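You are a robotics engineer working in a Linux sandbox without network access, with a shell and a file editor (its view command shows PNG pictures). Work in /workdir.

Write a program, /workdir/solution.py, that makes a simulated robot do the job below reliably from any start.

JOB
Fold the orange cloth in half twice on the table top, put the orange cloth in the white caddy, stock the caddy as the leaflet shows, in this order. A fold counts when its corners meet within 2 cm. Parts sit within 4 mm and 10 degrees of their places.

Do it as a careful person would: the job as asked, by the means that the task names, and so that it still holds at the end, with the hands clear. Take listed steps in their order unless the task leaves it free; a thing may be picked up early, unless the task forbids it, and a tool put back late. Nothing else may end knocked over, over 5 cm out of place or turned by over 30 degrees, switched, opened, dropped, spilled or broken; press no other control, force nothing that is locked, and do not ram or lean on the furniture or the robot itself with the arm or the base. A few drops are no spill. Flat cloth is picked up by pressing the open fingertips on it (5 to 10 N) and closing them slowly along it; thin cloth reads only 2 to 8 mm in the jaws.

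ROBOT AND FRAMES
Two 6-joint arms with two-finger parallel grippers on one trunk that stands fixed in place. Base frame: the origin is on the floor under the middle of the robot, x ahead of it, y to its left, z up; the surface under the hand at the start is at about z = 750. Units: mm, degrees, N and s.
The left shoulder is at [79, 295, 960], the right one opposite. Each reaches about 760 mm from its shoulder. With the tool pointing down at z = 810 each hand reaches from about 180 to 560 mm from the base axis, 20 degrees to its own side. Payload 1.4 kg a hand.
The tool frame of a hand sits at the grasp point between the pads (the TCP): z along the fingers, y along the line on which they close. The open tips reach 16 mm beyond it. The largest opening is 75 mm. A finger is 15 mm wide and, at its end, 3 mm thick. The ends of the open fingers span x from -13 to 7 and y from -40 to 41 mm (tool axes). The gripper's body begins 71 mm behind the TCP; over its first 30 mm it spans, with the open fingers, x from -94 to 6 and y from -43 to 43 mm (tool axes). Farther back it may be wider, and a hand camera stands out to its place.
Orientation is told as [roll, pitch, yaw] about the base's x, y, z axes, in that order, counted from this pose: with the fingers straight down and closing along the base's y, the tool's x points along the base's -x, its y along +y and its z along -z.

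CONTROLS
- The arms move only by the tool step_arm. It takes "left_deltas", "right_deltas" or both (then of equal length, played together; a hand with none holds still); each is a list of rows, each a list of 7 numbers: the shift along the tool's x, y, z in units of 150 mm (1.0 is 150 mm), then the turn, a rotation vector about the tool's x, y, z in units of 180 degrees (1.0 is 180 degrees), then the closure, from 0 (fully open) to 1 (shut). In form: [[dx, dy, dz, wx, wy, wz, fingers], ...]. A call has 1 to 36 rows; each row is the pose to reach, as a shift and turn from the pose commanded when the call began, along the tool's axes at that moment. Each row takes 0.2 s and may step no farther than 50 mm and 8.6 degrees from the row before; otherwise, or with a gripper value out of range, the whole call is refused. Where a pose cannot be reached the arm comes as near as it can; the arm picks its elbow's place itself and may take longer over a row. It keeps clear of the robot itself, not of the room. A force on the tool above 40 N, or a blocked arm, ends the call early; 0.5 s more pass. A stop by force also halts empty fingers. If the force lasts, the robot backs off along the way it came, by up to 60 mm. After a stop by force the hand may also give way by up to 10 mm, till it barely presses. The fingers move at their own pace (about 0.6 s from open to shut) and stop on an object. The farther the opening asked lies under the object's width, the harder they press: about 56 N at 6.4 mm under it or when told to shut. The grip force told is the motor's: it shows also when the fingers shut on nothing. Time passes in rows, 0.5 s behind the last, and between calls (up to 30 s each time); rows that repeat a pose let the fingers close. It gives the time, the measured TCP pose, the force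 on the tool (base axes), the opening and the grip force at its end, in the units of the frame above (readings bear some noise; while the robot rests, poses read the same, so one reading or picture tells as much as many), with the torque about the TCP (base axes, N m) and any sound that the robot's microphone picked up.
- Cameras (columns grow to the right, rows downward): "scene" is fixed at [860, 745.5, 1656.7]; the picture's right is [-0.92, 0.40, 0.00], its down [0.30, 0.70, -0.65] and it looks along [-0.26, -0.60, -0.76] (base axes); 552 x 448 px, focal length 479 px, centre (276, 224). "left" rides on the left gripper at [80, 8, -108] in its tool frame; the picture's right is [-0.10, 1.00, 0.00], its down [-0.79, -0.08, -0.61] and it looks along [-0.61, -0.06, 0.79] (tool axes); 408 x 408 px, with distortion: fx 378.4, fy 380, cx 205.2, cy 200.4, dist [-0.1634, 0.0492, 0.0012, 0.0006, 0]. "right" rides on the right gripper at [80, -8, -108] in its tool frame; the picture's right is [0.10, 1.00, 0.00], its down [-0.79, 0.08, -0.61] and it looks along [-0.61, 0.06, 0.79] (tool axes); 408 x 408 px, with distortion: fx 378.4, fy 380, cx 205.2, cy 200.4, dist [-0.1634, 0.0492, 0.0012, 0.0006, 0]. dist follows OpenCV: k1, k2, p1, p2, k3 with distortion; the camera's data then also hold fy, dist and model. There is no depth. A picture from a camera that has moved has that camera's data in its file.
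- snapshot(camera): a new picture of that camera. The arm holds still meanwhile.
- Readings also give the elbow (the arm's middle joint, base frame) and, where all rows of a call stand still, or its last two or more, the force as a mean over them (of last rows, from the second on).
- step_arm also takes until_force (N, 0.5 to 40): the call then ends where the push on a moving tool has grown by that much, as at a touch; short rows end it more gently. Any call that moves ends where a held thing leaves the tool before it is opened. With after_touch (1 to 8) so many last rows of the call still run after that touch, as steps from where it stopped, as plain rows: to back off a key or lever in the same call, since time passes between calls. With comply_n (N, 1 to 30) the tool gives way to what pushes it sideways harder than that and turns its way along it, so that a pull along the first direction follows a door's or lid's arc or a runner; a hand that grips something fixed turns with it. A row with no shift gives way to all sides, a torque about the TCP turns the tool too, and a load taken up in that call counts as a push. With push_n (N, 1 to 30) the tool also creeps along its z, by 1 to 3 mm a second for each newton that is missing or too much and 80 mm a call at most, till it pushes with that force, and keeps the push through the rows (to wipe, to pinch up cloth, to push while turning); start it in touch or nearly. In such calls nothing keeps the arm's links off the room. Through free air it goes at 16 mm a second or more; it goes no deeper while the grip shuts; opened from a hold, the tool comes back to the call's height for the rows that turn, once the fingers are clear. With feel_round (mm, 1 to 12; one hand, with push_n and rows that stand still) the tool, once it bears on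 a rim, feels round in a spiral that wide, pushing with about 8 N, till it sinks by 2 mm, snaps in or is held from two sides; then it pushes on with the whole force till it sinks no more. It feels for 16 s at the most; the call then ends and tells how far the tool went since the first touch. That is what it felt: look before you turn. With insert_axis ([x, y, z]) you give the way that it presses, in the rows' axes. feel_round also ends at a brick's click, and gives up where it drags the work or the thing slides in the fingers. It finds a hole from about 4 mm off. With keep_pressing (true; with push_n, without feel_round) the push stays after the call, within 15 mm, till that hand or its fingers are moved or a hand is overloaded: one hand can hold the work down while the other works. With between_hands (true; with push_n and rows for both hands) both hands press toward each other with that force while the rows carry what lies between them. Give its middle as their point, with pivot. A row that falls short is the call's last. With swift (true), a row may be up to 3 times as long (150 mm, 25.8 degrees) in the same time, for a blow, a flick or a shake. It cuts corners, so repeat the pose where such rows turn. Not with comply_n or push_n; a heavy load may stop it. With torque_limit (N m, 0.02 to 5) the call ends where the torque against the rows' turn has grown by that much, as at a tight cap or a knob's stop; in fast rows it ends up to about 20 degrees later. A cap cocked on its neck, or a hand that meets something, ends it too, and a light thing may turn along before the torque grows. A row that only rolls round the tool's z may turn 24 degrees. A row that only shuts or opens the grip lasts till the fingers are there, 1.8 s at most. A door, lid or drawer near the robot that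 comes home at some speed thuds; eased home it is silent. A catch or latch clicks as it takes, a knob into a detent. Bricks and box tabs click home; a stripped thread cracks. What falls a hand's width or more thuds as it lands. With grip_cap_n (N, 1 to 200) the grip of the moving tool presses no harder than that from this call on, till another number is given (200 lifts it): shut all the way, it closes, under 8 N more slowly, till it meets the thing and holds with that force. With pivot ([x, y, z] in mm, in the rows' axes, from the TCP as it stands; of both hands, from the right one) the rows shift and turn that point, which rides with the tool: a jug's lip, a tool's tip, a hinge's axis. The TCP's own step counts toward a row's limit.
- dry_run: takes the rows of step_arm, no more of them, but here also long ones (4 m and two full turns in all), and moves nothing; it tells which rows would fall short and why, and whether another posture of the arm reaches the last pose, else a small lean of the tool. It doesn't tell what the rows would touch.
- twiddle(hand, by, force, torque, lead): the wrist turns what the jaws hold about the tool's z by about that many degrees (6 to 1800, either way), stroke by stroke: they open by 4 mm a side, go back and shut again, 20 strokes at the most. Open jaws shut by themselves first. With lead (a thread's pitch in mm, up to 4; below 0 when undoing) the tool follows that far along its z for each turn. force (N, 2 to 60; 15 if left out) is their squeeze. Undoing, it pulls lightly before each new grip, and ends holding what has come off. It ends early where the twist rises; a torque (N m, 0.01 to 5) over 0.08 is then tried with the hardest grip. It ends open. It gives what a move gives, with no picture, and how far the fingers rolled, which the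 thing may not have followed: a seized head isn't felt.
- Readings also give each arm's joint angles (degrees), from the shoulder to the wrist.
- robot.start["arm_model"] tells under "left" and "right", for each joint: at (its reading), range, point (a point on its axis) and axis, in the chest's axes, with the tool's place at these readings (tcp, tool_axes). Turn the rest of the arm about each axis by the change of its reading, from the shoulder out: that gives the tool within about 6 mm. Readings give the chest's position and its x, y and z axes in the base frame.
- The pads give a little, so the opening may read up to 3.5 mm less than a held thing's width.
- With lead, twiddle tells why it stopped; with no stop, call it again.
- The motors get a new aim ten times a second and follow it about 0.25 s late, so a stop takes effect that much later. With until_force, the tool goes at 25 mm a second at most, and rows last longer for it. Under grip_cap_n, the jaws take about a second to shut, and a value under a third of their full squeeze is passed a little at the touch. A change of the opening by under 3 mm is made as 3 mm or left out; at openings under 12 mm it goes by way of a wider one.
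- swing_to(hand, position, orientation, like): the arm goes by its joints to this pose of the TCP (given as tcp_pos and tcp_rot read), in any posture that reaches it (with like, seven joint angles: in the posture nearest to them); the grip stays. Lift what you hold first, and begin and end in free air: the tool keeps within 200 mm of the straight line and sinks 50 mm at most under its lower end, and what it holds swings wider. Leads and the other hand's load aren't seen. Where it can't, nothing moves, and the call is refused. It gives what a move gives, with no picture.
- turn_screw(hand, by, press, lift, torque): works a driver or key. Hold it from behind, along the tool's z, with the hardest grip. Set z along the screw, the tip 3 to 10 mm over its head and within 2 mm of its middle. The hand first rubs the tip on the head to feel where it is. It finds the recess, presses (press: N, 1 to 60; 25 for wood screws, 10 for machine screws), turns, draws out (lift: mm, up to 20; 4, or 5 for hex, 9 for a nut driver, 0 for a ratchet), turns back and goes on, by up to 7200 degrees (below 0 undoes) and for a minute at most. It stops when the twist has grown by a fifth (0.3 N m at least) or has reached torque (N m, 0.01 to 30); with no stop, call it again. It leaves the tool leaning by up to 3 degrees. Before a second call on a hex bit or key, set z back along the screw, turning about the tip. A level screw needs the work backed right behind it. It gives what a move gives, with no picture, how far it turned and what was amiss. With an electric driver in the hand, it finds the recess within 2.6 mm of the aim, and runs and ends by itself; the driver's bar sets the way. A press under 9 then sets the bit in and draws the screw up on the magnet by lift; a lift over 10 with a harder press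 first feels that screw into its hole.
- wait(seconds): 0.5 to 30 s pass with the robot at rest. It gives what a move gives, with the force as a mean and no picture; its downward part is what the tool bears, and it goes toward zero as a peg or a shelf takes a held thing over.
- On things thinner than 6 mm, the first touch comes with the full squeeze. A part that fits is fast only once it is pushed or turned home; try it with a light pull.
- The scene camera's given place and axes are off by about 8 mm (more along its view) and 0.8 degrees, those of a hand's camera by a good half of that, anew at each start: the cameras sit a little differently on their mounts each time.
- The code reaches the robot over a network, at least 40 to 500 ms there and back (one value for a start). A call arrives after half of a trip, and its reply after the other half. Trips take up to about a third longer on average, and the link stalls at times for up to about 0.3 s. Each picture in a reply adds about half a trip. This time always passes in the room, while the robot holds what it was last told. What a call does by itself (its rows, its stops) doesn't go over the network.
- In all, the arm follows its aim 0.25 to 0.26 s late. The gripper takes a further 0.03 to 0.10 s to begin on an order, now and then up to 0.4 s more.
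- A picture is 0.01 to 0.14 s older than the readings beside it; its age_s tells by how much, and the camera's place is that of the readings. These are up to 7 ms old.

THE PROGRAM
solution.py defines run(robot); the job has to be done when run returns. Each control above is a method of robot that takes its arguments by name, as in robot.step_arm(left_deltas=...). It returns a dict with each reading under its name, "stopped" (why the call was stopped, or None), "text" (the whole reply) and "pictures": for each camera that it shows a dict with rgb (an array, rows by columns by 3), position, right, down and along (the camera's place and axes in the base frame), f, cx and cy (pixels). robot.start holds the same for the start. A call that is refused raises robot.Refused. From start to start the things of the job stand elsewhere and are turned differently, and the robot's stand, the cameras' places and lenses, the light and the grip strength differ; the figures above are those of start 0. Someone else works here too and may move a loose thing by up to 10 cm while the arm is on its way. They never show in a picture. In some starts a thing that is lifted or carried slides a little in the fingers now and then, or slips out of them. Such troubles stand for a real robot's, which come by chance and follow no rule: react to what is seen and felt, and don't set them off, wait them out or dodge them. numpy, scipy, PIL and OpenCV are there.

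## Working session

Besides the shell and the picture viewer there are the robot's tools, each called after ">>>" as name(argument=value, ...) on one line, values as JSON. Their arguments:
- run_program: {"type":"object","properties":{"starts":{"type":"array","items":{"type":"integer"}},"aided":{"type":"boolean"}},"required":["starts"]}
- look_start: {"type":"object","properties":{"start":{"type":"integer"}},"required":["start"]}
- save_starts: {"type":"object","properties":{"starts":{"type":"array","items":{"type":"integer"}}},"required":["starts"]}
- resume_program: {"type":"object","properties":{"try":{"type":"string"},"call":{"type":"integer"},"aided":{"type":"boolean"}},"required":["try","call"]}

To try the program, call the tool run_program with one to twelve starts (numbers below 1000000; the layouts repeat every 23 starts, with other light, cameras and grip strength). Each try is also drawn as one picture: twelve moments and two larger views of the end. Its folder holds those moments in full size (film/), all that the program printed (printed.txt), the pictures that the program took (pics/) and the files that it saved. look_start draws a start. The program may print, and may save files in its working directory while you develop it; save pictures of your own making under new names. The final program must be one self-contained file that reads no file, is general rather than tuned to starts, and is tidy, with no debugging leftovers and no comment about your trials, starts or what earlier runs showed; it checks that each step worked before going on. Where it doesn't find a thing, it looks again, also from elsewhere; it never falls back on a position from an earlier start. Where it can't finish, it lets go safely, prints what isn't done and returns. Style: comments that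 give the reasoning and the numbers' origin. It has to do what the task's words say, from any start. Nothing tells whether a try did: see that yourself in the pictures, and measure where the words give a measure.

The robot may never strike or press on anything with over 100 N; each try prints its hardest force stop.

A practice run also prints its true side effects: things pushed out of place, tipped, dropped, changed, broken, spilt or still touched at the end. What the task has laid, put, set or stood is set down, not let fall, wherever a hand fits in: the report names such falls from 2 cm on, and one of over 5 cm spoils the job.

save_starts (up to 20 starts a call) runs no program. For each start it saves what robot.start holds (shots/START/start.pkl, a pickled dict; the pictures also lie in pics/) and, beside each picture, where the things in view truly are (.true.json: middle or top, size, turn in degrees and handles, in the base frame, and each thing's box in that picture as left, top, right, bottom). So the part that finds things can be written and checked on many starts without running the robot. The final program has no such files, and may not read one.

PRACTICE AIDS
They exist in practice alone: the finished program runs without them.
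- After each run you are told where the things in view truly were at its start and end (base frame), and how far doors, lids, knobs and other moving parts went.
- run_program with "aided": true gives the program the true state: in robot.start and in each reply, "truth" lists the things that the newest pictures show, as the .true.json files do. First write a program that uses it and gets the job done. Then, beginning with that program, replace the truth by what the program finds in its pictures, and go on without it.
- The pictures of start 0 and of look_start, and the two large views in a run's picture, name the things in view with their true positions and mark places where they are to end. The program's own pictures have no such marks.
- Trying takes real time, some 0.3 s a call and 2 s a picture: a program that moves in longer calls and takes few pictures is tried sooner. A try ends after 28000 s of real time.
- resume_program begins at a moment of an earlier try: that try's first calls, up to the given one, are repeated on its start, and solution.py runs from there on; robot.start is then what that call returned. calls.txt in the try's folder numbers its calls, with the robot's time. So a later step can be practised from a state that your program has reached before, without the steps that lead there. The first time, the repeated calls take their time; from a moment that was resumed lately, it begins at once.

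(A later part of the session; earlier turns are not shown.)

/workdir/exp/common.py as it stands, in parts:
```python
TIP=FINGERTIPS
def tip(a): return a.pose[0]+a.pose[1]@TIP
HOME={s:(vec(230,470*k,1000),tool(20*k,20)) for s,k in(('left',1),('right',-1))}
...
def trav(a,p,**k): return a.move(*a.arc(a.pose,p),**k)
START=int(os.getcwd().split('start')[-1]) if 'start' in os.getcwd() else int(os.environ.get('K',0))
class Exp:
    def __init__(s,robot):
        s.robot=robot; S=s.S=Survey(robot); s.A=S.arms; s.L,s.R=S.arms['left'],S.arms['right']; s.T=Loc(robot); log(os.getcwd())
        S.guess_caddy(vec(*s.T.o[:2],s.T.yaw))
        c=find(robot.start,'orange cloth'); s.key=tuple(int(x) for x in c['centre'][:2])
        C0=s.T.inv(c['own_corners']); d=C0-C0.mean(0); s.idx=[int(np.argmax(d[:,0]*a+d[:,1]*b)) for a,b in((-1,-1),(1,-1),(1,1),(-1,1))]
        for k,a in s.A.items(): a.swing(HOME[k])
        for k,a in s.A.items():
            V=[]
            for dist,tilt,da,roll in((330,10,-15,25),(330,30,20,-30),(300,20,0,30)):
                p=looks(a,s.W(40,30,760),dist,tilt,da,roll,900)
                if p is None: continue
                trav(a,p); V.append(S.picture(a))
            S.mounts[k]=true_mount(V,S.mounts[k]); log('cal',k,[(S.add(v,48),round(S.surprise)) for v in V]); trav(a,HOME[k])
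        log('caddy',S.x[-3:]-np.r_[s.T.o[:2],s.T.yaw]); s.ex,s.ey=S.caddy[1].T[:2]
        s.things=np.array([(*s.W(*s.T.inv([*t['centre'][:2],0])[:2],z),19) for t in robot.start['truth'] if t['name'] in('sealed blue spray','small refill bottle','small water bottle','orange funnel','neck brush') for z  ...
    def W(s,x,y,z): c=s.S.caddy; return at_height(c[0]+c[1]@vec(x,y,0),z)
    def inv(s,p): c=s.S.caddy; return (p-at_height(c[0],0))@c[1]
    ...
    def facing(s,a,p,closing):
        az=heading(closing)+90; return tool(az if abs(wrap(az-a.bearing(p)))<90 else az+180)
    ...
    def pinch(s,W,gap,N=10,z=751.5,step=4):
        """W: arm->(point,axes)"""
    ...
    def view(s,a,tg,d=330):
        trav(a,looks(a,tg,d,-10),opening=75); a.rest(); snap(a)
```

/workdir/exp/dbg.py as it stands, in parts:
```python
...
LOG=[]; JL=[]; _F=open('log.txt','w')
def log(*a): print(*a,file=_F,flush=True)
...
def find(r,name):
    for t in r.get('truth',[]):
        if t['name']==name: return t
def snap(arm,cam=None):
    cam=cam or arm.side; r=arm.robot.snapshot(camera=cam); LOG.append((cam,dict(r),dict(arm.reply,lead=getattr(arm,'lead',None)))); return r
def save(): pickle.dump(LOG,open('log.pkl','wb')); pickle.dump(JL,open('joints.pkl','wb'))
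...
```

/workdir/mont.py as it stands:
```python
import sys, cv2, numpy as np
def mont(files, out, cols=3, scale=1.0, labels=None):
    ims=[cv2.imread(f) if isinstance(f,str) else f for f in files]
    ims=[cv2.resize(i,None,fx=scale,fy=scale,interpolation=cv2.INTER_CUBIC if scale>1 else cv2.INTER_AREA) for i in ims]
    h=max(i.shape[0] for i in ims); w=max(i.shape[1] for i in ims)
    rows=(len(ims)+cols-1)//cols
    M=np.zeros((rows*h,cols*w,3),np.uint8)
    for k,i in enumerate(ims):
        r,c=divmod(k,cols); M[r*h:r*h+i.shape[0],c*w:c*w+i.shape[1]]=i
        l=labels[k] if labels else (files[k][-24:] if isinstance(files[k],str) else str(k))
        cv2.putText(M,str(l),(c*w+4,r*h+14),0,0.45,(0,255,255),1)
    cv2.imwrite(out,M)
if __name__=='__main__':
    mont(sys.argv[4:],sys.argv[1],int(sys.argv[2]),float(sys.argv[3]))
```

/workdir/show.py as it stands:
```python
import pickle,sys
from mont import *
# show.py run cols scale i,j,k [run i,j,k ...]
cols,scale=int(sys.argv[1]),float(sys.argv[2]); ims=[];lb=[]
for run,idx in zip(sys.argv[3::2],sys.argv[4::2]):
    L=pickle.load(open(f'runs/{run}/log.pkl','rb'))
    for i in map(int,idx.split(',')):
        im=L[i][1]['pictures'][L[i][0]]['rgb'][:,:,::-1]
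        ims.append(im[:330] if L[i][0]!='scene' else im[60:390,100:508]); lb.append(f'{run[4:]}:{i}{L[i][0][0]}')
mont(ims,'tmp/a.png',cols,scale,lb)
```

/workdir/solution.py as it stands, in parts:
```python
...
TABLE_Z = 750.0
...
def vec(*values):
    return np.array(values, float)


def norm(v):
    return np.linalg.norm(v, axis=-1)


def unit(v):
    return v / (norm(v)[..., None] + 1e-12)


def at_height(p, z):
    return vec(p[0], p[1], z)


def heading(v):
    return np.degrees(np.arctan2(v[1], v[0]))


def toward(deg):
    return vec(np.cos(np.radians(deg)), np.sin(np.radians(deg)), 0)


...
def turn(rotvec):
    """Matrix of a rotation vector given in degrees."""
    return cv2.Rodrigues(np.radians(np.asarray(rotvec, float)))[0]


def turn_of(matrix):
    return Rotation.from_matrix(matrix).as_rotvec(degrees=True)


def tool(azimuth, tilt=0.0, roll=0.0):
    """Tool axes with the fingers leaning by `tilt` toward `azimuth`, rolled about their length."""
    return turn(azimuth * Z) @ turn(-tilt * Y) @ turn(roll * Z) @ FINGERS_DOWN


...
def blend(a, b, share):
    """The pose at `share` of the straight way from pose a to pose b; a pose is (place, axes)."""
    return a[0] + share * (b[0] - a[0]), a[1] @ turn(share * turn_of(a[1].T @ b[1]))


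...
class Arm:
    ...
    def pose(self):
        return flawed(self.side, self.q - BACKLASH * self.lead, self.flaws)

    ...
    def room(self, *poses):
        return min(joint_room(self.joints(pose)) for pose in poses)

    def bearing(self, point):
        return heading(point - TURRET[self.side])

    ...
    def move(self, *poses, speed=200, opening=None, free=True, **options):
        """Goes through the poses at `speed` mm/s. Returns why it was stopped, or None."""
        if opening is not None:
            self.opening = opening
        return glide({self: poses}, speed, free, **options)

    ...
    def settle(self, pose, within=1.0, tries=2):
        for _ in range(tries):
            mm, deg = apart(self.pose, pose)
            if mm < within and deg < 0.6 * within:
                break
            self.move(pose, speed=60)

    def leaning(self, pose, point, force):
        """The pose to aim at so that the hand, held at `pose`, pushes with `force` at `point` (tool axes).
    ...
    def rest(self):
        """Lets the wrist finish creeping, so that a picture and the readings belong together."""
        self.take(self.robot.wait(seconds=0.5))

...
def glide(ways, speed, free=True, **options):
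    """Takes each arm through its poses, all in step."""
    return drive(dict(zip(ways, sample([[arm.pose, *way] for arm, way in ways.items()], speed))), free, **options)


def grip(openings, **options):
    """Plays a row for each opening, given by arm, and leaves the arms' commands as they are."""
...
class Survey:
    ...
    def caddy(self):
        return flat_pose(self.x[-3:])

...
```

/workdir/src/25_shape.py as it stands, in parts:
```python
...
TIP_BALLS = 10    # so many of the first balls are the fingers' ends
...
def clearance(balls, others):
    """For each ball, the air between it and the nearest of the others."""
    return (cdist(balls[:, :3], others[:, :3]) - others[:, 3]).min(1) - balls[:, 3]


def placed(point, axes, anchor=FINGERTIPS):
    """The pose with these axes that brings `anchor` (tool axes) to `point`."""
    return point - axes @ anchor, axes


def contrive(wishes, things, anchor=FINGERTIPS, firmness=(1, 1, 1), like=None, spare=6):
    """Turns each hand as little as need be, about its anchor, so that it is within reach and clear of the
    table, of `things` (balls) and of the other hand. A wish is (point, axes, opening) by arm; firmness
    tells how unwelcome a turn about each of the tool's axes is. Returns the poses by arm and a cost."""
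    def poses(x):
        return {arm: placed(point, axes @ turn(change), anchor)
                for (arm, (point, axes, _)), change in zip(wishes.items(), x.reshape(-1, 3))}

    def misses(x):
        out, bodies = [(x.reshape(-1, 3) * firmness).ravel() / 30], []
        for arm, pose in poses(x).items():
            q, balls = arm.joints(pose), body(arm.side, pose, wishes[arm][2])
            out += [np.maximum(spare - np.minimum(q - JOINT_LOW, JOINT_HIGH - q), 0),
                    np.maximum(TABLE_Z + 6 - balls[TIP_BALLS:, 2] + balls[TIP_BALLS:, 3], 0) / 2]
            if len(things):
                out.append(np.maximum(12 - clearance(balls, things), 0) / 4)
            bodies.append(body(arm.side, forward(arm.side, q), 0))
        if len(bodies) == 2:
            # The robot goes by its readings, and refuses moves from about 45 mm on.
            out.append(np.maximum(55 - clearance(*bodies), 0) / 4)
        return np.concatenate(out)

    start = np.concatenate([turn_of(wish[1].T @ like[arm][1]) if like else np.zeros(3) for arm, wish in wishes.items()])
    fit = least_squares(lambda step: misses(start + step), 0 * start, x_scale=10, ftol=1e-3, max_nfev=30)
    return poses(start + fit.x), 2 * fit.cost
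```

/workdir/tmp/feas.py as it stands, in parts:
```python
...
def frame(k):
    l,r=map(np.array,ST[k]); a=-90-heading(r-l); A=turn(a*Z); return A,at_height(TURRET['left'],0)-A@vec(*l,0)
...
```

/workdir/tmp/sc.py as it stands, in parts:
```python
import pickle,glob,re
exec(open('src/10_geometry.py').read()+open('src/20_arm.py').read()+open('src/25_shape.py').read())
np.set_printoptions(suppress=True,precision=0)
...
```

```bash
cd /workdir; python3 - <<'E'
s=open('src/25_shape.py').read()
s=s.replace('''def placed(point''','''class Room:
    """What the hands keep clear of: the table, and the things on it as balls. Its frame has its origin
    on the table's near edge, x along that edge to the right and y into the table."""

    def __init__(self):
        self.frame, self.things = None, np.zeros((0, 4))

    def at(self, x, y, z=0.0):
        return self.frame[0] + self.frame[1] @ vec(x, y, z)

    def local(self, points):
        return (points - self.frame[0]) @ self.frame[1]

    def off_table(self, balls):
        above = balls[:, 2] - TABLE_Z
        if self.frame is not None:
            before = -self.local(balls[:, :3])[:, 1]
            above = np.where(np.minimum(before, above) > 0, np.hypot(before, above), np.maximum(before, above))
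        return above - balls[:, 3]

    def off_things(self, balls):
        return clearance(balls, self.things) if len(self.things) else np.full(len(balls), 100.0)


def placed(point''')
s=s.replace("def contrive(wishes, things,","def contrive(wishes, room,").replace("table, of `things` (balls) and of the other hand","room and of the other hand")
s=s.replace('''                    np.maximum(TABLE_Z + 6 - balls[TIP_BALLS:, 2] + balls[TIP_BALLS:, 3], 0) / 2]
            if len(things):
                out.append(np.maximum(12 - clearance(balls, things), 0) / 4)
''','''                    np.maximum(6 - room.off_table(balls[TIP_BALLS:]), 0) / 2,
                    np.maximum(12 - room.off_things(balls), 0) / 4]
''')
open('src/25_shape.py','w').write(s)
s=open('exp/common.py').read()
s=s.replace("s.things=np.array([","s.things=Room(); s.things.frame=(s.W(0,-155,750),S.caddy[1]); s.at=s.things.at; s.loc=s.things.local\n        s.things.things=np.array([")
open('exp/common.py','w').write(s)
E
cat > exp/cl.py <<'E'
class Cl(Exp):
    def st(s,tag,show=False):
        r=snap(s.L,'scene'); c=find(r,'orange cloth')
        if c is None: c=find(snap(s.L),'orange cloth')
        C=s.T.inv(c['own_corners'])[s.idx]-vec(0,-155,750); s.C=C
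        d=[round(norm(C[i]-C[j])) for i,j in((0,3),(1,2),(0,1),(2,3),(0,2),(1,3))]
        log('STATE',tag,len(LOG)-1,C.round().astype(int).tolist(),c['top_z'],d)
        if show: print(tag,d[:show],end=' | ')
        return C
    def pad(s,t,a,sg):
        n=vec(0,np.cos(np.radians(t)),np.sin(np.radians(t))); d=np.cos(np.radians(a))*vec(0,n[2],-n[1])+np.sin(np.radians(a))*X
        return s.things.frame[1]@np.c_[np.cross(sg*n,d),sg*n,d]
    def go(s,pts,speed,gap=5,firm=(1,1,1)):
        """pts: list of {arm:(local point,axes)}"""
        like={a:a.pose for a in pts[0]}; P={a:[] for a in pts[0]}
        for pt in pts:
            like,c=contrive({a:(s.at(*p),R,gap) for a,(p,R) in pt.items()},s.things,firmness=firm,like=like)
            log(' way',round(c,1),[(turn_of(pt[a][1].T@like[a][1]).round(),round(a.room(like[a]))) for a in pt])
            for a in pt: P[a].append(like[a])
        return glide(P,speed,False)
    def lt(s,a): return s.loc(tip(a))
    def drag(s,a,p,q,N=5):
        R=s.facing(a,s.at(*p),s.ex) if a is s.R else tool(a.bearing(s.at(*p)),10)
        P=contrive({a:(s.at(p[0],p[1],2),R,0)},s.things,spare=10)[0][a]; R=P[1]
        trav(a,contrive({a:(s.at(p[0],p[1],130),R,0)},s.things)[0][a],opening=0)
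        a.move(placed(s.at(p[0],p[1],40),R),placed(s.at(p[0],p[1],12),R),speed=100); f0=a.force
        a.move(P,a.leaning(P,TIP,-N*Z),speed=30,free=False)
        Q=placed(s.at(q[0],q[1],2),R); a.move(a.leaning(Q,TIP,-N*Z+unit(Q[0]-P[0])*N*.5),speed=30,free=False); log('dragged',s.lt(a)-vec(*q[:2],0),a.force-f0)
        e=s.lt(a); a.move(placed(s.at(e[0],e[1],15),R),placed(s.at(e[0],e[1]-10,90),R),speed=80)
    def scoop(s,a,x,t0,a0,thick=3,side=None):
        best=None
        for sg in side or (1,-1):
            for t in(45,50,55,60,70):
                for an in range(-40 if sg>0 else -60,61 if sg>0 else 41,10):
                    R=s.pad(t,an,sg); c=abs(t-t0)+.5*abs(an-a0)
                    if (best is None or c<best[0]) and a.room(*[placed(s.at(x,y,z),R) for y,z in((-5,0),(15,-10),(-30,30))])>6: best=(c,t,an,sg,R)
        _,t,an,sg,R=best; log('scoop',best[:4])
        def low(y,z,g): return placed(s.at(x,y,z),R,TIP-sg*g/2*Y)
        trav(a,contrive({a:(s.at(x,-70,110),R,60)},s.things)[0][a],opening=70)
        a.move(low(-60,-25,70),speed=120); a.rest(); snap(a)
        a.move(low(-25,-42,70),low(-6,-40,70),speed=60); a.settle(low(-6,-40,70)); snap(a)
        for y,z,g in((-7,-26,56),(-8,-14,38),(-5,-3,22)):
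            a.move(low(y,z,g),speed=40,opening=g)
        snap(a)
        a.move(low(-2,1,8),speed=40,opening=8); grip({a:[0,0]}); snap(a)
        log('scooped',a.gap,s.lt(a)); print('s',a.gap,end=' ')
        return t,an,sg
    def slay(s,xs,Rs,free,over=25,end=None,thick=3):
        """xs, Rs by arm; free = cloth length below the tips"""
        def go(prof,speed): return s.go([{a:(vec(xs[a],y,z),Rs[a]) for a in xs} for y,z in prof],speed)
        go([(-40,free+10),(-40,120)],100); s.st('hang')
        l=free-over-5; h=90; y=np.sqrt(l*l-h*h)
        go([(40,110),(y,h)],80); s.st('swept')
        c=125-over; r=free-125
        go([(c+25,r+5),(c-15,r+2),(c-55,r*.8),(30,r*.48)],70); s.st('back')
        for a in xs: a.rest(); snap(a)
        return go
E
cat > mk.sh <<'E'
#!/bin/bash
# mk.sh exp/file.py : solution = all modules + debug helpers + experiment
cat src/[1-5]*.py exp/dbg.py exp/common.py exp/cl.py exp/v.py $1 > solution.py
E
cat > exp/e10.py <<'E'
def run(robot):
  try:
    E=Cl(robot); L,Rt=E.L,E.R; V=VAR[START//23%len(VAR)]; kind,t0,over,g=V; print(V,end=' '); ex,ey=E.ex,E.ey; at=E.at
    NL,NR,FR,FL=E.st('start'); u=unit(NR-NL); v=np.cross(Z,u)
    p=NL+u*25+v*(over+8); p[1]=max(p[1],12); E.drag(L,p,p-Y*(over+NL[1])); trav(L,HOME['left'])
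    NL,NR,FR,FL=E.st('dragged'); u=unit(at_height(NR-NL,0)); v=np.cross(Z,u)
    t,an,sg=E.scoop(L,NL[0]+20,t0,20); NL,NR,FR,FL=E.st('scooped'); oL=NL-E.lt(L); log('in hand',oL)
    u=unit(at_height(NR-FR,0))@turn(-90*Z); v=np.cross(Z,u); gu,gv=E.things.frame[1]@u,E.things.frame[1]@v
    p=NR-u*(g/2+8)+v*15 if kind=='N' else NR-u*15+v*(g/2+8)
    G=E.pinch({Rt:(at(*p),E.facing(Rt,at(*p),gu) if kind=='N' else tool(heading(-gu)))},g)
    C=E.st('pinched'); oR=C[1]-E.lt(Rt); log('in hand',oR)
    span=norm((p-E.lt(L))[:2])-(g-5)/2*(kind=='N')-3; xr=350
    Rs={L:E.pad(t,an,sg),Rt:turn(-heading(u)*Z)@G[Rt]}; xs={L:xr-span,Rt:xr}
    E.go([{a:(E.lt(a)+Z*z,Rs[a]) for a in Rs} for z in(20,60)],60)
    go=E.slay(xs,Rs,245-over+4,over); NL,NR,FR,FL=E.C
    def hang(c): return (-c[1]+0) if c[1]>-3 else np.hypot(c[1],c[2])
    log('over',hang(FL),hang(FR)); x0=FL[0]-oL[0]
    end={L:vec(x0,over-5-hang(FL),7),Rt:vec(x0+span,(15 if kind=='N' else g/2+8)-hang(FR),8)}
    E.go([{a:(end[a]+vec(0,y,z),Rs[a]) for a in Rs} for y,z in((6,16),(0,0))],50); E.st('laid')
    for a in Rs: snap(a)
    grip({Rt:[g,g+8]}); E.st('rel'); E.go([{Rt:(E.lt(Rt)+vec(0,-y,z),Rt.pose[1])} for y,z in((0,30),(20,130))],80,g); trav(Rt,HOME['right'])
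    grip({L:[22,22]}); P=L.pose; L.move((P[0]-ey*35-Z*8,P[1]),(P[0]-ey*70+Z*30,P[1]),speed=50); L.rest(); snap(L)
    NL,NR,FR,FL=E.st('F1',2); E.view(L,at((NL[0]+NR[0])/2,30,0),300); 
    # second fold
    xr=min(NR[0],FR[0]); t,an,sg=E.scoop(L,xr-20,t0,-30,side=(-1,)); C=E.st('scooped'); log('in hand',C[1]-E.lt(L),C[2]-E.lt(L))
    p=vec(xr-18,122-(hang(NR)+hang(FR))/2-26,0); G=E.pinch({Rt:(at(*p),tool(heading(-ex)))},28,z=754)
    l0,r0=E.lt(L),E.lt(Rt); span=norm((l0-r0)[:2])-14; xs={L:360-span,Rt:360}; R0={L:L.pose[1],Rt:G[Rt]}; Rs={L:E.pad(45,45,sg),Rt:turn(-90*Z)@G[Rt]}
    m0=(l0+r0)/2; m1=vec(360-span/2,-40,240); pts=[]
    for k,z in((0,25),(0,90),(.25,170),(.5,220),(.75,240),(1,240)):
        m=at_height(m0+(m1-m0)*k,z); d=toward(90-90*k)*span/2
        pts.append({a:(m+sn*d,blend((Z,R0[a]),(Z,Rs[a]),k)[1]) for a,sn in((L,-1),(Rt,1))})
    E.go(pts,90); E.slay(xs,Rs,250-20,over); NL,NR,FR,FL=E.C; B=(NL+FL)/2; log('over',hang(NL),hang(FL))
    end={L:vec(B[0]+over-4,20-hang(B),12),Rt:vec(B[0]+over-4+span,18-hang(B),12)}
    E.go([{a:(end[a]+vec(0,y,z),Rs[a]) for a in Rs} for y,z in((6,16),(0,0))],50); E.st('laid')
    for a in Rs: snap(a)
    grip({Rt:[28,36]}); E.go([{Rt:(E.lt(Rt)+vec(0,-y,z),Rt.pose[1])} for y,z in((0,30),(20,130))],80,g); trav(Rt,HOME['right'])
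    grip({L:[24,24]}); P=L.pose; L.move((P[0]-ey*35-ex*20,P[1]),(P[0]-ey*70-ex*40+Z*30,P[1]),speed=50); L.rest(); snap(L)
    C=E.st('F2',6); E.view(L,at(C[0][0]+50,30,0),260)
  finally: save()
E
cat > exp/v.py <<'E'
VAR=[('N',45,25,26),('P',45,25,26),('N',60,25,26),('P',60,25,26),('N',50,32,22),('P',50,32,22)]
E
./mk.sh exp/e10.py; K=8 python3 fake.py 8; grep -E "way|scoop|pinch" tmp/fk/log.txt | cut -c1-170
```

```text
('N', 45, 25, 26) s 74.9 [74.9] F1 [242, 246] | s 74.9 [74.9] F2 [242, 246, 248, 215, 338, 334] | time 176.59999999999997
scoop (0.0, 45, 20, -1)
scooped 74.9 [182.1  -0.2  -1.2]
STATE scooped 6 [[163, 28, 4], [412, 25, 3], [399, 271, 3], [184, 270, 3]] 776.0 [242, 246, 248, 215, 338, 334]
pinch 0.0 [array([0., 0., 0.])]
 way 0.0 [(array([-0., -0., -0.]), 27)]
 way 0.0 [(array([-0., -0., -0.]), 35)]
STATE pinched 8 [[163, 28, 4], [412, 25, 3], [399, 271, 3], [184, 270, 3]] 776.0 [242, 246, 248, 215, 338, 334]
 way 0.0 [(array([ 0., -0., -0.]), 41), (array([-0.,  0.,  0.]), 34)]
 way 0.0 [(array([ 0., -0., -0.]), 41), (array([-0.,  0.,  0.]), 34)]
 way 0.1 [(array([ 1., -0.,  1.]), 21), (array([-11.,   2.,   1.]), 6)]
 way 0.0 [(array([-0.,  0., -0.]), 40), (array([ 0., -0., -0.]), 11)]
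 way 0.0 [(array([ 0., -0.,  0.]), 41), (array([-0.,  0., -0.]), 13)]
 way 0.0 [(array([ 1., -1., -0.]), 6), (array([0., 0., 0.]), 7)]
 way 0.0 [(array([ 0.,  0., -0.]), 27), (array([-0., -0., -0.]), 10)]
 way 0.0 [(array([ 0.,  0., -0.]), 42), (array([-0., -0., -0.]), 13)]
 way 0.0 [(array([ 0.,  0., -0.]), 41), (array([-0., -0., -0.]), 19)]
 way 0.0 [(array([ 0.,  0., -0.]), 41), (array([-0., -0., -0.]), 25)]
 way 0.4 [(array([ 12., -14.,  -2.]), 6), (array([-0., -0., -0.]), 16)]
 way 0.3 [(array([ 12., -13.,  -2.]), 6), (array([-0., -0., -0.]), 20)]
 way 0.0 [(array([0., 0., 0.]), 16)]
 way 0.0 [(array([-3., -2.,  0.]), 6)]
scoop (0.0, 45, -30, -1)
scooped 74.9 [378.6  -1.4   0.3]
STATE scooped 25 [[163, 28, 4], [412, 25, 3], [399, 271, 3], [184, 270, 3]] 776.0 [242, 246, 248, 215, 338, 334]
pinch 0.0010397384937128411 [array([ 0. , -1.6, -0. ])]
 way 0.0 [(array([ 1., -2., -0.]), 6)]
 way 0.0 [(array([ 0., -0., -0.]), 6)]
 way 0.0 [(array([0., 0., 0.]), 22), (array([ 0.,  0., -0.]), 16)]
 way 0.0 [(array([0., 0., 0.]), 22), (array([ 0., -1., -0.]), 6)]
 way 0.1 [(array([-0., -6.,  0.]), 31), (array([ 0., -5., -7.]), 6)]
 way 0.1 [(array([0., 0., 0.]), 51), (array([-5., -7.,  1.]), 6)]
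 way 0.1 [(array([0., 0., 0.]), 13), (array([-9., -4.,  1.]), 6)]
 way 0.5 [(array([  8., -17.,  -0.]), 6), (array([-11.,   1.,   1.]), 6)]
 way 0.5 [(array([  8., -17.,   0.]), 6), (array([-11.,   1.,   1.]), 6)]
 way 0.1 [(array([  2., -10.,  -0.]), 6), (array([0., 0., 0.]), 13)]
 way 0.2 [(array([  6., -10.,  -6.]), 6), (array([-0.,  0., -0.]), 16)]
 way 0.7 [(array([ 16., -18.,  -1.]), 6), (array([-0., -0.,  0.]), 12)]
 way 0.4 [(array([ 13., -14.,  -0.]), 6), (array([ 0., -0., -0.]), 12)]
 way 0.3 [(array([ 10., -12.,  -0.]), 6), (array([ 0., -0., -0.]), 15)]
 way 0.2 [(array([ 8., -9., -0.]), 6), (array([ 0., -0., -0.]), 21)]
 way 0.1 [(array([  3., -10.,  -1.]), 6), (array([0., 0., 0.]), 27)]
 way 0.3 [(array([  7., -14.,  -1.]), 6), (array([0., 0., 0.]), 37)]
 way 0.4 [(array([  3., -17.,   7.]), 6), (array([0., 0., 0.]), 40)]
 way 0.0 [(array([0., 0., 0.]), 35)]
 way 0.0 [(array([0., 0., 0.]), 17)]
```

>>> run_program(starts=[8,31,54,77,100,123], aided=true)

```text
start 8: the program ran to its end; ended at 234 s after 130 calls; force stops 3, the hardest at 53 N; side effects: none; picture: runs/015_start8/film.png
truly, at the start (base frame, mm): orange cloth middle [515.0, 10.0, 754.0], its own corners [[518.0, 184.0, 754.0], [340.0, 11.0, 753.0], [523.0, -154.0, 753.0], [674.0, -1.0, 753.0]], 97% lying open; table top top [885.0, -34.0, 750.0], turned -45.0 degrees; white caddy top [723.0, 210.0, 754.0], turned -135.0 degrees; sealed blue spray middle [287.0, -175.0, 814.0], turned -39.0 degrees; small refill bottle middle [338.0, -135.0, 800.0], turned -66.0 degrees; small water bottle middle [273.0, -100.0, 800.0], turned 128.0 degrees; orange funnel middle [458.0, -160.0, 781.0], turned -48.0 degrees; neck brush middle [340.0, -220.0, 812.0],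 turned -39.0 degrees; kit board middle [313.0, -150.0, 769.0], turned -129.0 degrees; wiping cloth middle [429.0, -343.0, 760.0], its own corners [[440.0, -290.0, 753.0], [548.0, -319.0, 753.0], [481.0, -387.0, 760.0], [297.0, -335.0, 767.0]], 65% lying open; sponge middle [580.0, -169.0, 766.0]; small funnel middle [665.0, -78.0, 784.0], turned -45.0 degrees; label middle [635.0, -333.0, 751.0], turned -45.0 degrees
truly, at the end (base frame, mm): orange cloth middle [374.0, -93.0, 763.0], its own corners [[524.0, -146.0, 754.0], [400.0, 64.0, 753.0], [228.0, -86.0, 758.0], [314.0, -115.0, 759.0]], 71% lying open; table top top [885.0, -34.0, 750.0], turned -45.0 degrees; white caddy top [723.0, 210.0, 754.0], turned -135.0 degrees; sealed blue spray middle [245.0, -228.0, 766.0], turned -22.0 degrees; small refill bottle middle [296.0, -287.0, 768.0], turned 142.0 degrees; small water bottle middle [238.0, -146.0, 774.0], turned 154.0 degrees; orange funnel middle [453.0, -190.0, 765.0], turned -19.0 degrees; neck brush middle [339.0, -224.0, 813.0], turned -40.0 degrees; kit board middle [313.0, -150.0, 769.0], turned -129.0 degrees; sponge middle [580.0, -169.0, 766.0]; wiping cloth middle [429.0, -343.0, 760.0], its own corners [[440.0, -290.0, 753.0], [548.0, -319.0, 753.0], [480.0, -386.0, 760.0], [297.0, -336.0, 763.0]], 65% lying open; bottle carton lid middle [569.0, -527.0, 878.0], turned to -0.0 degrees (shut 0.0, open 150.0); small funnel middle [665.0, -78.0, 784.0], turned -45.0 degrees; bottle carton middle [576.0, -519.0, 814.0], turned -45.0 degrees
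truly, parts that move: bottle carton lid turns from 0 (shut) to 150 (open) degrees: -0 at the start, -0 to -0 on the way, -0 at the end; black spray button slides from 0 (shut) to 6 (open) mm: -0 at the start, -0 to -0 on the way, -0 at the end; white spray button slides from 0 (shut) to 6 (open) mm: -0 at the start, -0 to -0 on the way, -0 at the end
('N', 45, 25, 26) s 40.0 [1.4] F1 [33, 230] | s 45.0 [3.6] F2 [212, 228, 244, 91, 302, 199] |

start 31: the program ran to its end; ended at 229 s after 130 calls; force stops 0; side effects: none; picture: runs/015_start31/film.png
truly, at the start (base frame, mm): orange cloth middle [515.0, 10.0, 754.0], its own corners [[518.0, 184.0, 754.0], [340.0, 11.0, 753.0], [523.0, -154.0, 753.0], [674.0, -1.0, 753.0]], 97% lying open; table top top [885.0, -34.0, 750.0], turned -45.0 degrees; white caddy top [723.0, 210.0, 754.0], turned -135.0 degrees; sealed blue spray middle [287.0, -175.0, 814.0], turned -39.0 degrees; small refill bottle middle [338.0, -135.0, 800.0], turned -66.0 degrees; small water bottle middle [273.0, -100.0, 800.0], turned 128.0 degrees; orange funnel middle [458.0, -160.0, 781.0], turned -48.0 degrees; neck brush middle [340.0, -220.0, 812.0], turned -39.0 degrees; kit board middle [313.0, -150.0, 769.0], turned -129.0 degrees; wiping cloth middle [429.0, -343.0, 760.0], its own corners [[439.0, -290.0, 753.0], [548.0, -319.0, 753.0], [480.0, -387.0, 760.0], [297.0, -335.0, 767.0]], 65% lying open; sponge middle [580.0, -170.0, 766.0]; label middle [635.0, -333.0, 751.0], turned -45.0 degrees; label middle [659.0, -309.0, 751.0], turned -45.0 degrees; small funnel middle [665.0, -78.0, 784.0], turned -45.0 degrees; label backing card middle [665.0, -339.0, 750.0], turned -45.0 degrees; bottle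 carton middle [576.0, -520.0, 814.0], turned -45.0 degrees
truly, at the end (base frame, mm): orange cloth middle [441.0, 52.0, 758.0], its own corners [[494.0, 189.0, 753.0], [420.0, 173.0, 751.0], [321.0, -54.0, 755.0], [379.0, -28.0, 753.0]], 59% lying open; table top top [885.0, -34.0, 750.0], turned -45.0 degrees; white caddy top [724.0, 211.0, 754.0], turned -135.0 degrees; sealed blue spray middle [287.0, -175.0, 814.0], turned -39.0 degrees; small refill bottle middle [338.0, -135.0, 800.0], turned -66.0 degrees; small water bottle middle [273.0, -100.0, 800.0], turned 128.0 degrees; wiping cloth middle [429.0, -343.0, 760.0], its own corners [[439.0, -290.0, 753.0], [548.0, -319.0, 753.0], [480.0, -387.0, 760.0], [297.0, -335.0, 767.0]], 65% lying open; small funnel middle [665.0, -78.0, 784.0], turned -45.0 degrees; bottle carton lid middle [569.0, -527.0, 878.0], turned to -0.0 degrees (shut 0.0, open 150.0); white caddy middle [744.0, 191.0, 768.0], turned -135.0 degrees; kit board middle [313.0, -150.0, 769.0], turned -129.0 degrees; sponge middle [580.0, -170.0, 766.0]; bottle carton middle [576.0, -520.0, 814.0], turned -45.0 degrees; dust cap middle [740.0, -172.0, 862.0], turned -5.0 degrees; black spray button middle [740.0, -172.0, 863.0], slid to -0.0 (shut 0.0, open 6.0); sprayer middle [740.0, -172.0, 806.0], turned -5.0 degrees
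truly, parts that move: black spray button slides from 0 (shut) to 6 (open) mm: -0 at the start, -0 to -0 on the way, -0 at the end; white spray button slides from 0 (shut) to 6 (open) mm: -0 at the start, -0 to -0 on the way, -0 at the end; bottle carton lid turns from 0 (shut) to 150 (open) degrees: -0 at the start, -0 to -0 on the way, -0 at the end
('P', 45, 25, 26) s 37.5 [1.1] F1 [237, 244] | s 31.9 [3.1] F2 [246, 248, 76, 64, 298, 205] |

start 54: the program ran to its end; ended at 211 s after 130 calls; force stops 0; side effects: none; picture: runs/015_start54/film.png
truly, at the start (base frame, mm): orange cloth middle [515.0, 10.0, 754.0], its own corners [[518.0, 184.0, 754.0], [340.0, 11.0, 753.0], [523.0, -154.0, 753.0], [674.0, -1.0, 753.0]], 97% lying open; table top top [885.0, -34.0, 750.0], turned -45.0 degrees; white caddy top [723.0, 210.0, 754.0], turned -135.0 degrees; sealed blue spray middle [287.0, -175.0, 814.0], turned -39.0 degrees; small refill bottle middle [338.0, -135.0, 800.0], turned -66.0 degrees; small water bottle middle [273.0, -100.0, 800.0], turned 128.0 degrees; orange funnel middle [458.0, -160.0, 781.0], turned -48.0 degrees; neck brush middle [340.0, -220.0, 812.0], turned -39.0 degrees; wiping cloth middle [429.0, -343.0, 760.0], its own corners [[440.0, -290.0, 753.0], [548.0, -319.0, 753.0], [481.0, -387.0, 760.0], [297.0, -335.0, 767.0]], 65% lying open; bottle carton lid middle [569.0, -527.0, 878.0], turned to -0.0 degrees (shut 0.0, open 150.0); kit board middle [313.0, -150.0, 769.0], turned -129.0 degrees; bottle carton middle [576.0, -519.0, 814.0], turned -45.0 degrees
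truly, at the end (base frame, mm): orange cloth middle [421.0, 25.0, 756.0], its own corners [[462.0, 156.0, 753.0], [401.0, 159.0, 745.0], [297.0, -60.0, 759.0], [346.0, -59.0, 753.0]], 61% lying open; table top top [885.0, -34.0, 750.0], turned -45.0 degrees; white caddy top [721.0, 197.0, 754.0], turned -131.0 degrees; small water bottle middle [273.0, -100.0, 800.0], turned 128.0 degrees; orange funnel middle [458.0, -160.0, 781.0], turned -48.0 degrees; wiping cloth middle [429.0, -343.0, 760.0], its own corners [[440.0, -290.0, 753.0], [548.0, -319.0, 753.0], [481.0, -387.0, 760.0], [297.0, -335.0, 767.0]], 65% lying open; kit board middle [313.0, -150.0, 769.0], turned -129.0 degrees; small funnel middle [665.0, -78.0, 784.0], turned -45.0 degrees; bottle carton lid middle [569.0, -527.0, 878.0], turned to -0.0 degrees (shut 0.0, open 150.0); sponge middle [577.0, -176.0, 766.0]; white caddy middle [742.0, 179.0, 768.0], turned -131.0 degrees; bottle carton middle [576.0, -519.0, 814.0], turned -45.0 degrees; black spray button middle [740.0, -172.0, 863.0], slid to -0.0 (shut 0.0, open 6.0); sprayer middle [740.0, -172.0, 806.0], turned -5.0 degrees
truly, parts that move: bottle carton lid turns from 0 (shut) to 150 (open) degrees: -0 at the start, -0 to -0 on the way, -0 at the end; black spray button slides from 0 (shut) to 6 (open) mm: -0 at the start, -0 to -0 on the way, -0 at the end; white spray button slides from 0 (shut) to 6 (open) mm: -0 at the start, -0 to -0 on the way, -0 at the end
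('N', 60, 25, 26) s 30.8 [0.2] F1 [241, 243] | s 33.7 [2.7] F2 [244, 243, 62, 49, 272, 225] |

start 77: the program ran to its end; ended at 232 s after 130 calls; force stops 0; side effects: none; picture: runs/015_start77/film.png
truly, at the start (base frame, mm): orange cloth middle [515.0, 10.0, 754.0], its own corners [[518.0, 184.0, 754.0], [340.0, 11.0, 753.0], [523.0, -154.0, 753.0], [674.0, -1.0, 753.0]], 97% lying open; table top top [885.0, -34.0, 750.0], turned -45.0 degrees; white caddy top [723.0, 210.0, 754.0], turned -135.0 degrees; sealed blue spray middle [287.0, -175.0, 814.0], turned -39.0 degrees; small refill bottle middle [338.0, -135.0, 800.0], turned -66.0 degrees; small water bottle middle [273.0, -100.0, 800.0], turned 128.0 degrees; orange funnel middle [458.0, -160.0, 781.0], turned -48.0 degrees; neck brush middle [340.0, -220.0, 812.0], turned -39.0 degrees; kit board middle [313.0, -150.0, 769.0], turned -129.0 degrees; wiping cloth middle [429.0, -343.0, 760.0], its own corners [[439.0, -290.0, 753.0], [548.0, -319.0, 753.0], [480.0, -387.0, 760.0], [297.0, -335.0, 767.0]], 65% lying open; sponge middle [580.0, -170.0, 766.0]; label middle [635.0, -333.0, 751.0], turned -45.0 degrees; label middle [659.0, -309.0, 751.0], turned -45.0 degrees; bottle carton lid middle [569.0, -527.0, 878.0], turned to -0.0 degrees (shut 0.0, open 150.0); small funnel middle [665.0, -78.0, 784.0], turned -45.0 degrees; label backing card middle [665.0, -339.0, 750.0], turned -45.0 degrees
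truly, at the end (base frame, mm): orange cloth middle [356.0, -68.0, 766.0], its own corners [[319.0, -42.0, 753.0], [326.0, 29.0, 765.0], [344.0, -46.0, 764.0], [416.0, -61.0, 780.0]], 32% lying open; table top top [885.0, -34.0, 750.0], turned -45.0 degrees; white caddy top [723.0, 210.0, 754.0], turned -135.0 degrees; sealed blue spray middle [287.0, -175.0, 814.0], turned -38.0 degrees; small refill bottle middle [334.0, -170.0, 800.0], turned -46.0 degrees; small water bottle middle [270.0, -100.0, 800.0], turned 123.0 degrees; orange funnel middle [458.0, -160.0, 781.0], turned -48.0 degrees; neck brush middle [340.0, -220.0, 812.0], turned -39.0 degrees; kit board middle [313.0, -150.0, 769.0], turned -129.0 degrees; wiping cloth middle [429.0, -343.0, 760.0], its own corners [[439.0, -290.0, 753.0], [548.0, -319.0, 753.0], [480.0, -387.0, 760.0], [297.0, -335.0, 767.0]], 65% lying open; bottle carton lid middle [569.0, -527.0, 878.0], turned to -0.0 degrees (shut 0.0, open 150.0); sponge middle [580.0, -170.0, 766.0]; bottle carton middle [576.0, -520.0, 814.0], turned -45.0 degrees; small funnel middle [665.0, -78.0, 784.0], turned -45.0 degrees
truly, parts that move: bottle carton lid turns from 0 (shut) to 150 (open) degrees: -0 at the start, -0 to -0 on the way, -0 at the end; black spray button slides from 0 (shut) to 6 (open) mm: -0 at the start, -0 to -0 on the way, -0 at the end; white spray button slides from 0 (shut) to 6 (open) mm: -0 at the start, -0 to -0 on the way, -0 at the end
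('P', 60, 25, 26) s 25.7 [6.5] F1 [207, 66] | s 0.0 [3.1] F2 [102, 77, 72, 75, 28, 128] |

start 100: the program crashed; ended at 187 s after 108 calls; force stops 2, the hardest at 45 N; side effects: kit cloth is still touched; picture: runs/015_start100/film.png
truly, at the start (base frame, mm): orange cloth middle [515.0, 10.0, 754.0], its own corners [[518.0, 184.0, 754.0], [340.0, 11.0, 753.0], [523.0, -154.0, 753.0], [674.0, -1.0, 753.0]], 97% lying open; table top top [885.0, -34.0, 750.0], turned -45.0 degrees; white caddy top [723.0, 210.0, 754.0], turned -135.0 degrees; sealed blue spray middle [287.0, -175.0, 814.0], turned -39.0 degrees; small refill bottle middle [338.0, -135.0, 800.0], turned -66.0 degrees; small water bottle middle [273.0, -100.0, 800.0], turned 128.0 degrees; orange funnel middle [458.0, -160.0, 781.0], turned -48.0 degrees; neck brush middle [340.0, -220.0, 812.0], turned -39.0 degrees; kit board middle [313.0, -150.0, 769.0], turned -129.0 degrees; wiping cloth middle [429.0, -343.0, 760.0], its own corners [[439.0, -290.0, 753.0], [548.0, -319.0, 753.0], [480.0, -387.0, 760.0], [297.0, -335.0, 767.0]], 65% lying open; sponge middle [580.0, -170.0, 766.0]; label middle [635.0, -333.0, 751.0], turned -45.0 degrees; small funnel middle [665.0, -78.0, 784.0], turned -45.0 degrees; label middle [659.0, -309.0, 751.0], turned -45.0 degrees; dust cap middle [740.0, -172.0, 862.0], turned -5.0 degrees; bottle carton lid middle [569.0, -527.0, 878.0], turned to -0.0 degrees (shut 0.0, open 150.0)
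truly, at the end (base frame, mm): 
truly, parts that move: bottle carton lid turns from 0 (shut) to 150 (open) degrees: -0 at the start, -0 to -0 on the way, -0 at the end; black spray button slides from 0 (shut) to 6 (open) mm: -0 at the start, -0 to -0 on the way, -0 at the end
('N', 50, 32, 22) s 40.2 [0.0] F1 [199, 241] | s 41.3 [6.2] Traceback (most recent call last):
  File "<frozen runpy>", line 203, in _run_module_as_main
  File "<frozen runpy>", line 88, in _run_code
  File "solution.py", line 933, in run
    E.go(pts,90); E.slay(xs,Rs,250-20,over); NL,NR,FR,FL=E.C; B=(NL+FL)/2; log('over',hang(NL),hang(FL))
                  ~~~~~~^^^^^^^^^^^^^^^^^^^
  File "solution.py", line 894, in slay
    go([(-40,free+10),(-40,120)],100); s.st('hang')
                                       ~~~~^^^^^^^^
  File "solution.py", line 848, in st
    C=s.T.inv(c['own_corners'])[s.idx]-vec(0,-155,750); s.C=C
              ~^^^^^^^^^^^^^^^
TypeError: 'NoneType' object is not subscriptable

start 123: the program ran to its end; ended at 257 s after 128 calls; force stops 2, the hardest at 45 N; side effects: none; picture: runs/015_start123/film.png
truly, at the start (base frame, mm): orange cloth middle [515.0, 10.0, 754.0], its own corners [[518.0, 184.0, 754.0], [340.0, 11.0, 753.0], [523.0, -154.0, 753.0], [674.0, -1.0, 753.0]], 97% lying open; table top top [885.0, -34.0, 750.0], turned -45.0 degrees; white caddy top [723.0, 210.0, 754.0], turned -135.0 degrees; sealed blue spray middle [287.0, -175.0, 814.0], turned -39.0 degrees; small refill bottle middle [338.0, -135.0, 800.0], turned -66.0 degrees; small water bottle middle [273.0, -100.0, 800.0], turned 128.0 degrees; orange funnel middle [458.0, -160.0, 781.0], turned -48.0 degrees; neck brush middle [340.0, -220.0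, 812.0], turned -39.0 degrees; kit board middle [313.0, -150.0, 769.0], turned -129.0 degrees; wiping cloth middle [429.0, -343.0, 760.0], its own corners [[440.0, -290.0, 753.0], [548.0, -319.0, 753.0], [481.0, -387.0, 760.0], [297.0, -335.0, 767.0]], 65% lying open; sponge middle [580.0, -169.0, 766.0]; small funnel middle [665.0, -78.0, 784.0], turned -45.0 degrees; label middle [635.0, -333.0, 751.0], turned -45.0 degrees
truly, at the end (base frame, mm): orange cloth middle [601.0, 300.0, 748.0], its own corners [[744.0, 297.0, 757.0], [634.0, 349.0, 770.0], [615.0, 333.0, 657.0], [559.0, 207.0, 753.0]], 28% lying open; table top top [885.0, -34.0, 750.0], turned -45.0 degrees; white caddy top [783.0, 166.0, 754.0], turned -128.0 degrees; sealed blue spray middle [287.0, -175.0, 814.0], turned -39.0 degrees; small refill bottle middle [338.0, -135.0, 800.0], turned -66.0 degrees; small water bottle middle [273.0, -100.0, 800.0], turned 128.0 degrees; orange funnel middle [458.0, -160.0, 781.0], turned -48.0 degrees; neck brush middle [340.0, -220.0, 812.0], turned -39.0 degrees; wiping cloth middle [429.0, -343.0, 760.0], its own corners [[440.0, -290.0, 753.0], [548.0, -319.0, 753.0], [481.0, -387.0, 760.0], [297.0, -335.0, 767.0]], 65% lying open; white caddy middle [805.0, 149.0, 768.0], turned -128.0 degrees; bottle carton lid middle [569.0, -527.0, 878.0], turned to -0.0 degrees (shut 0.0, open 150.0); kit board middle [313.0, -150.0, 769.0], turned -129.0 degrees; bottle carton middle [576.0, -519.0, 814.0], turned -45.0 degrees; small funnel middle [665.0, -78.0, 784.0], turned -45.0 degrees
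truly, parts that move: bottle carton lid turns from 0 (shut) to 150 (open) degrees: -0 at the start, -0 to -0 on the way, -0 at the end; black spray button slides from 0 (shut) to 6 (open) mm: -0 at the start, -0 to -0 on the way, -0 at the end; white spray button slides from 0 (shut) to 6 (open) mm: -0 at the start, -0 to -0 on the way, -0 at the end
('P', 50, 32, 22) s 39.2 [0.0] F1 [231, 243] | s 29.7 [0.0] F2 [204, 99, 117, 163, 200, 155] |
```

```bash
cd /workdir; head -60 runs/015_start31/log.txt | cut -c1-200 | tail -42; python3 show.py 5 0.9 015_start31 2,3,4,5,6 015_start54 2,3,4,5,6
```

```text
go l [464.5 190.2 856.1] e [-0.9 -0.5 -2. ] [-0.3  0.3 -0.5] F [ 0.  -0.5 -1.2] gap 0.0 t 54.0  
go l [ 230.  470. 1000.] e [-0.  -1.   3.5] [ 0.9 -0.5  0.2] F [1.  0.7 1.5] gap 0.0 t 57.3  
STATE dragged 1 [[169, -27, 4], [413, 15, 3], [371, 255, 3], [139, 213, 3]] 763.0 [242, 244, 247, 236, 347, 338]
scoop (0.0, 45, 20, -1)
go l [414.4 248.4 870.1] e [ 0.1  2.  -2.1] [ 0.8  0.2 -0.3] F [-2.3 -0.2  0.2] gap 70.3 t 60.6  
go l [439.  223.9 759.9] e [-1.8  0.3 -1.9] [-0.2  0.5  0.3] F [-1.1  0.2  0.8] gap 70.3 t 62.7  
go l [477.2 185.7 744.9] e [1.8 0.3 1.3] [-0.  -0.8 -0.1] F [-1.1  0.2  1.1] gap 70.3 t 66.3  
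go l [477.2 185.7 744.9] e [ 2.3 -0.4  0.1] [ 0.2 -0.1  0.2] F [-1.4  0.7  1.6] gap 70.3 t 67.6  
go l [477.2 185.7 744.9] e [-2.7 -0.2 -2. ] [ 0.4  0.7 -0.2] F [ 1.4 -0.6  1.3] gap 70.3 t 68.9  
go l [473.  189.9 753.9] e [-2.6 -1.  -0.2] [-0.7  0.6  0.1] F [ 2.9 -0.1 -1.3] gap 56.3 t 70.9  
go l [467.8 195.1 759.6] e [-3.2 -3.  -9.2] [ 0.3  0.5 -0.5] F [ 3.9 -1.4 -0.5] gap 39.8 t 72.6  
go l [465.9 197.  764.9] e [ -3.1  -3.6 -14.1] [-0.5 -0.5 -0.6] F [ 5.4 -4.7 -8.3] gap 37.5 t 74.1  
go l [464.5 198.4 764. ] e [ -2.4  -5.1 -12.5] [-0.6 -0.4 -0.7] F [  4.9  -6.3 -10.7] gap 37.2 t 76.0  
scooped 37.5 [194.3   2.8  -8.6]
STATE scooped 6 [[175, -34, 2], [415, 16, 3], [366, 255, 3], [134, 202, 3]] 761.0 [240, 244, 245, 238, 346, 338]
in hand [-19.6 -36.6  10.6]
pinch 0.0 [array([0., 0., 0.])]
go r [344.1  18.3 901. ] e [-1.3  0.1 -1.8] [-0.4  0.3 -0.1] F [-1.9 -3.  -0.5] gap 26.0 t 81.9  
 way 0.0 [(array([0., 0., 0.]), 23)]
 way 0.0 [(array([0., 0., 0.]), 31)]
go r [344.1  18.3 802.5] e [ 0.5 -1.6 -0.9] [-0.3 -0.   0.1] F [ 0.5 -1.3  1.2] gap 26.0 t 83.8  
go r [344.1  18.3 777.5] e [-0.8  0.2 -0.5] [ 0.3  0.2 -0.1] F [ 0.4 -0.1  1.4] gap 26.0 t 85.5  
go r [340.1  14.5 755.2] e [3.  3.4 8. ] [ 0.9 -0.9 -0.2] F [-0.5 -0.4  5.6] gap 26.0 t 87.4  
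touch [-0.9 -0.3  4.2] [ 1.  -0.5 -4.2]
go r [338.2  12.6 745.8] e [ 4.5  5.3 16.5] [ 1.3 -1.3  0.2] F [-0.2 -1.   8.7] gap 26.0 t 88.9  
press [-0.6 -0.9  7.3] [ 1.3 -0.8 -5.1]
shut [(1.1, np.float64(10.7), array([ 1.3, -1.4, -5.2]))] 
STATE pinched 8 [[175, -34, 3], [414, 18, 3], [368, 250, 3], [134, 202, 3]] 758.0 [240, 237, 245, 240, 344, 336]
in hand [ 16.9 -14.    6.7]
 way 0.0 [(array([-0., -0.,  0.]), 41), (array([ 0., -0.,  0.]), 35)]
 way 0.0 [(array([-0., -0.,  0.]), 41), (array([ 0., -0.,  0.]), 28)]
go l [462.2 193.2 811.5] e [ -0.9   0.3 -62. ] [ 1.4 -1.3 -0. ] F [ 0.2  1.9 -0.6] gap 36.7 t 98.8 stopped in row 6 (right hand): the held thing left the tool; the commanded pose is now the measured o
go r [342.5  18.1 822.3] e [ -0.3  -0.8 -35.8] [-0.2 -0.1  0.3] F [ 0.4 -0.1  1. ] gap 0.6 t 98.8 stopped in row 6 (right hand): the held thing left the tool; the commanded pose is now the measured on
 way 0.5 [(array([-0., -1.,  1.]), 24), (array([ -3., -17.,  11.]), 6)]
 way 0.0 [(array([-0., -0.,  0.]), 40), (array([-1., -4.,  2.]), 6)]
go l [464.  255.6 880.2] e [  0.6 -36.1 -35.3] [ 1.1 -1.6  0.5] F [-0.5 -0.6 -1.5] gap 0.0 t 100.9 stopped in row 6 (left hand): the held thing left the tool; the commanded pose is now the measured on
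go r [324.6 101.3 886.1] e [ 10.3 -57.1 -30.6] [ 0.8 -0.7 -1.5] F [ 0.  -0.5 -0.8] gap 0.6 t 100.9 stopped in row 6 (left hand): the held thing left the tool; the commanded pose is now the measured on
STATE hang 9 [[182, -44, -14], [419, 11, 3], [359, 248, 3], [128, 187, 3]] 759.0 [237, 244, 244, 238, 341, 340]
 way 0.0 [(array([-0., -1.,  0.]), 42), (array([-0., -2.,  1.]), 6)]
 way 0.0 [(array([0., 0., 0.]), 10), (array([ 1., -3., -0.]), 6)]
go l [613.9 105.8 850.1] e [-4.5 -0.6 -1.2] [-0.1  0.9 -0.1] F [-3.6  0.3  0.8] gap 0.0 t 105.2  
go r [474.4 -47.8 856.1] e [ 1.8 -2.  -0.5] [-0.3 -0.1 -0.1] F [-1.6 -0.6 -0.2] gap 0.6 t 105.2  
```

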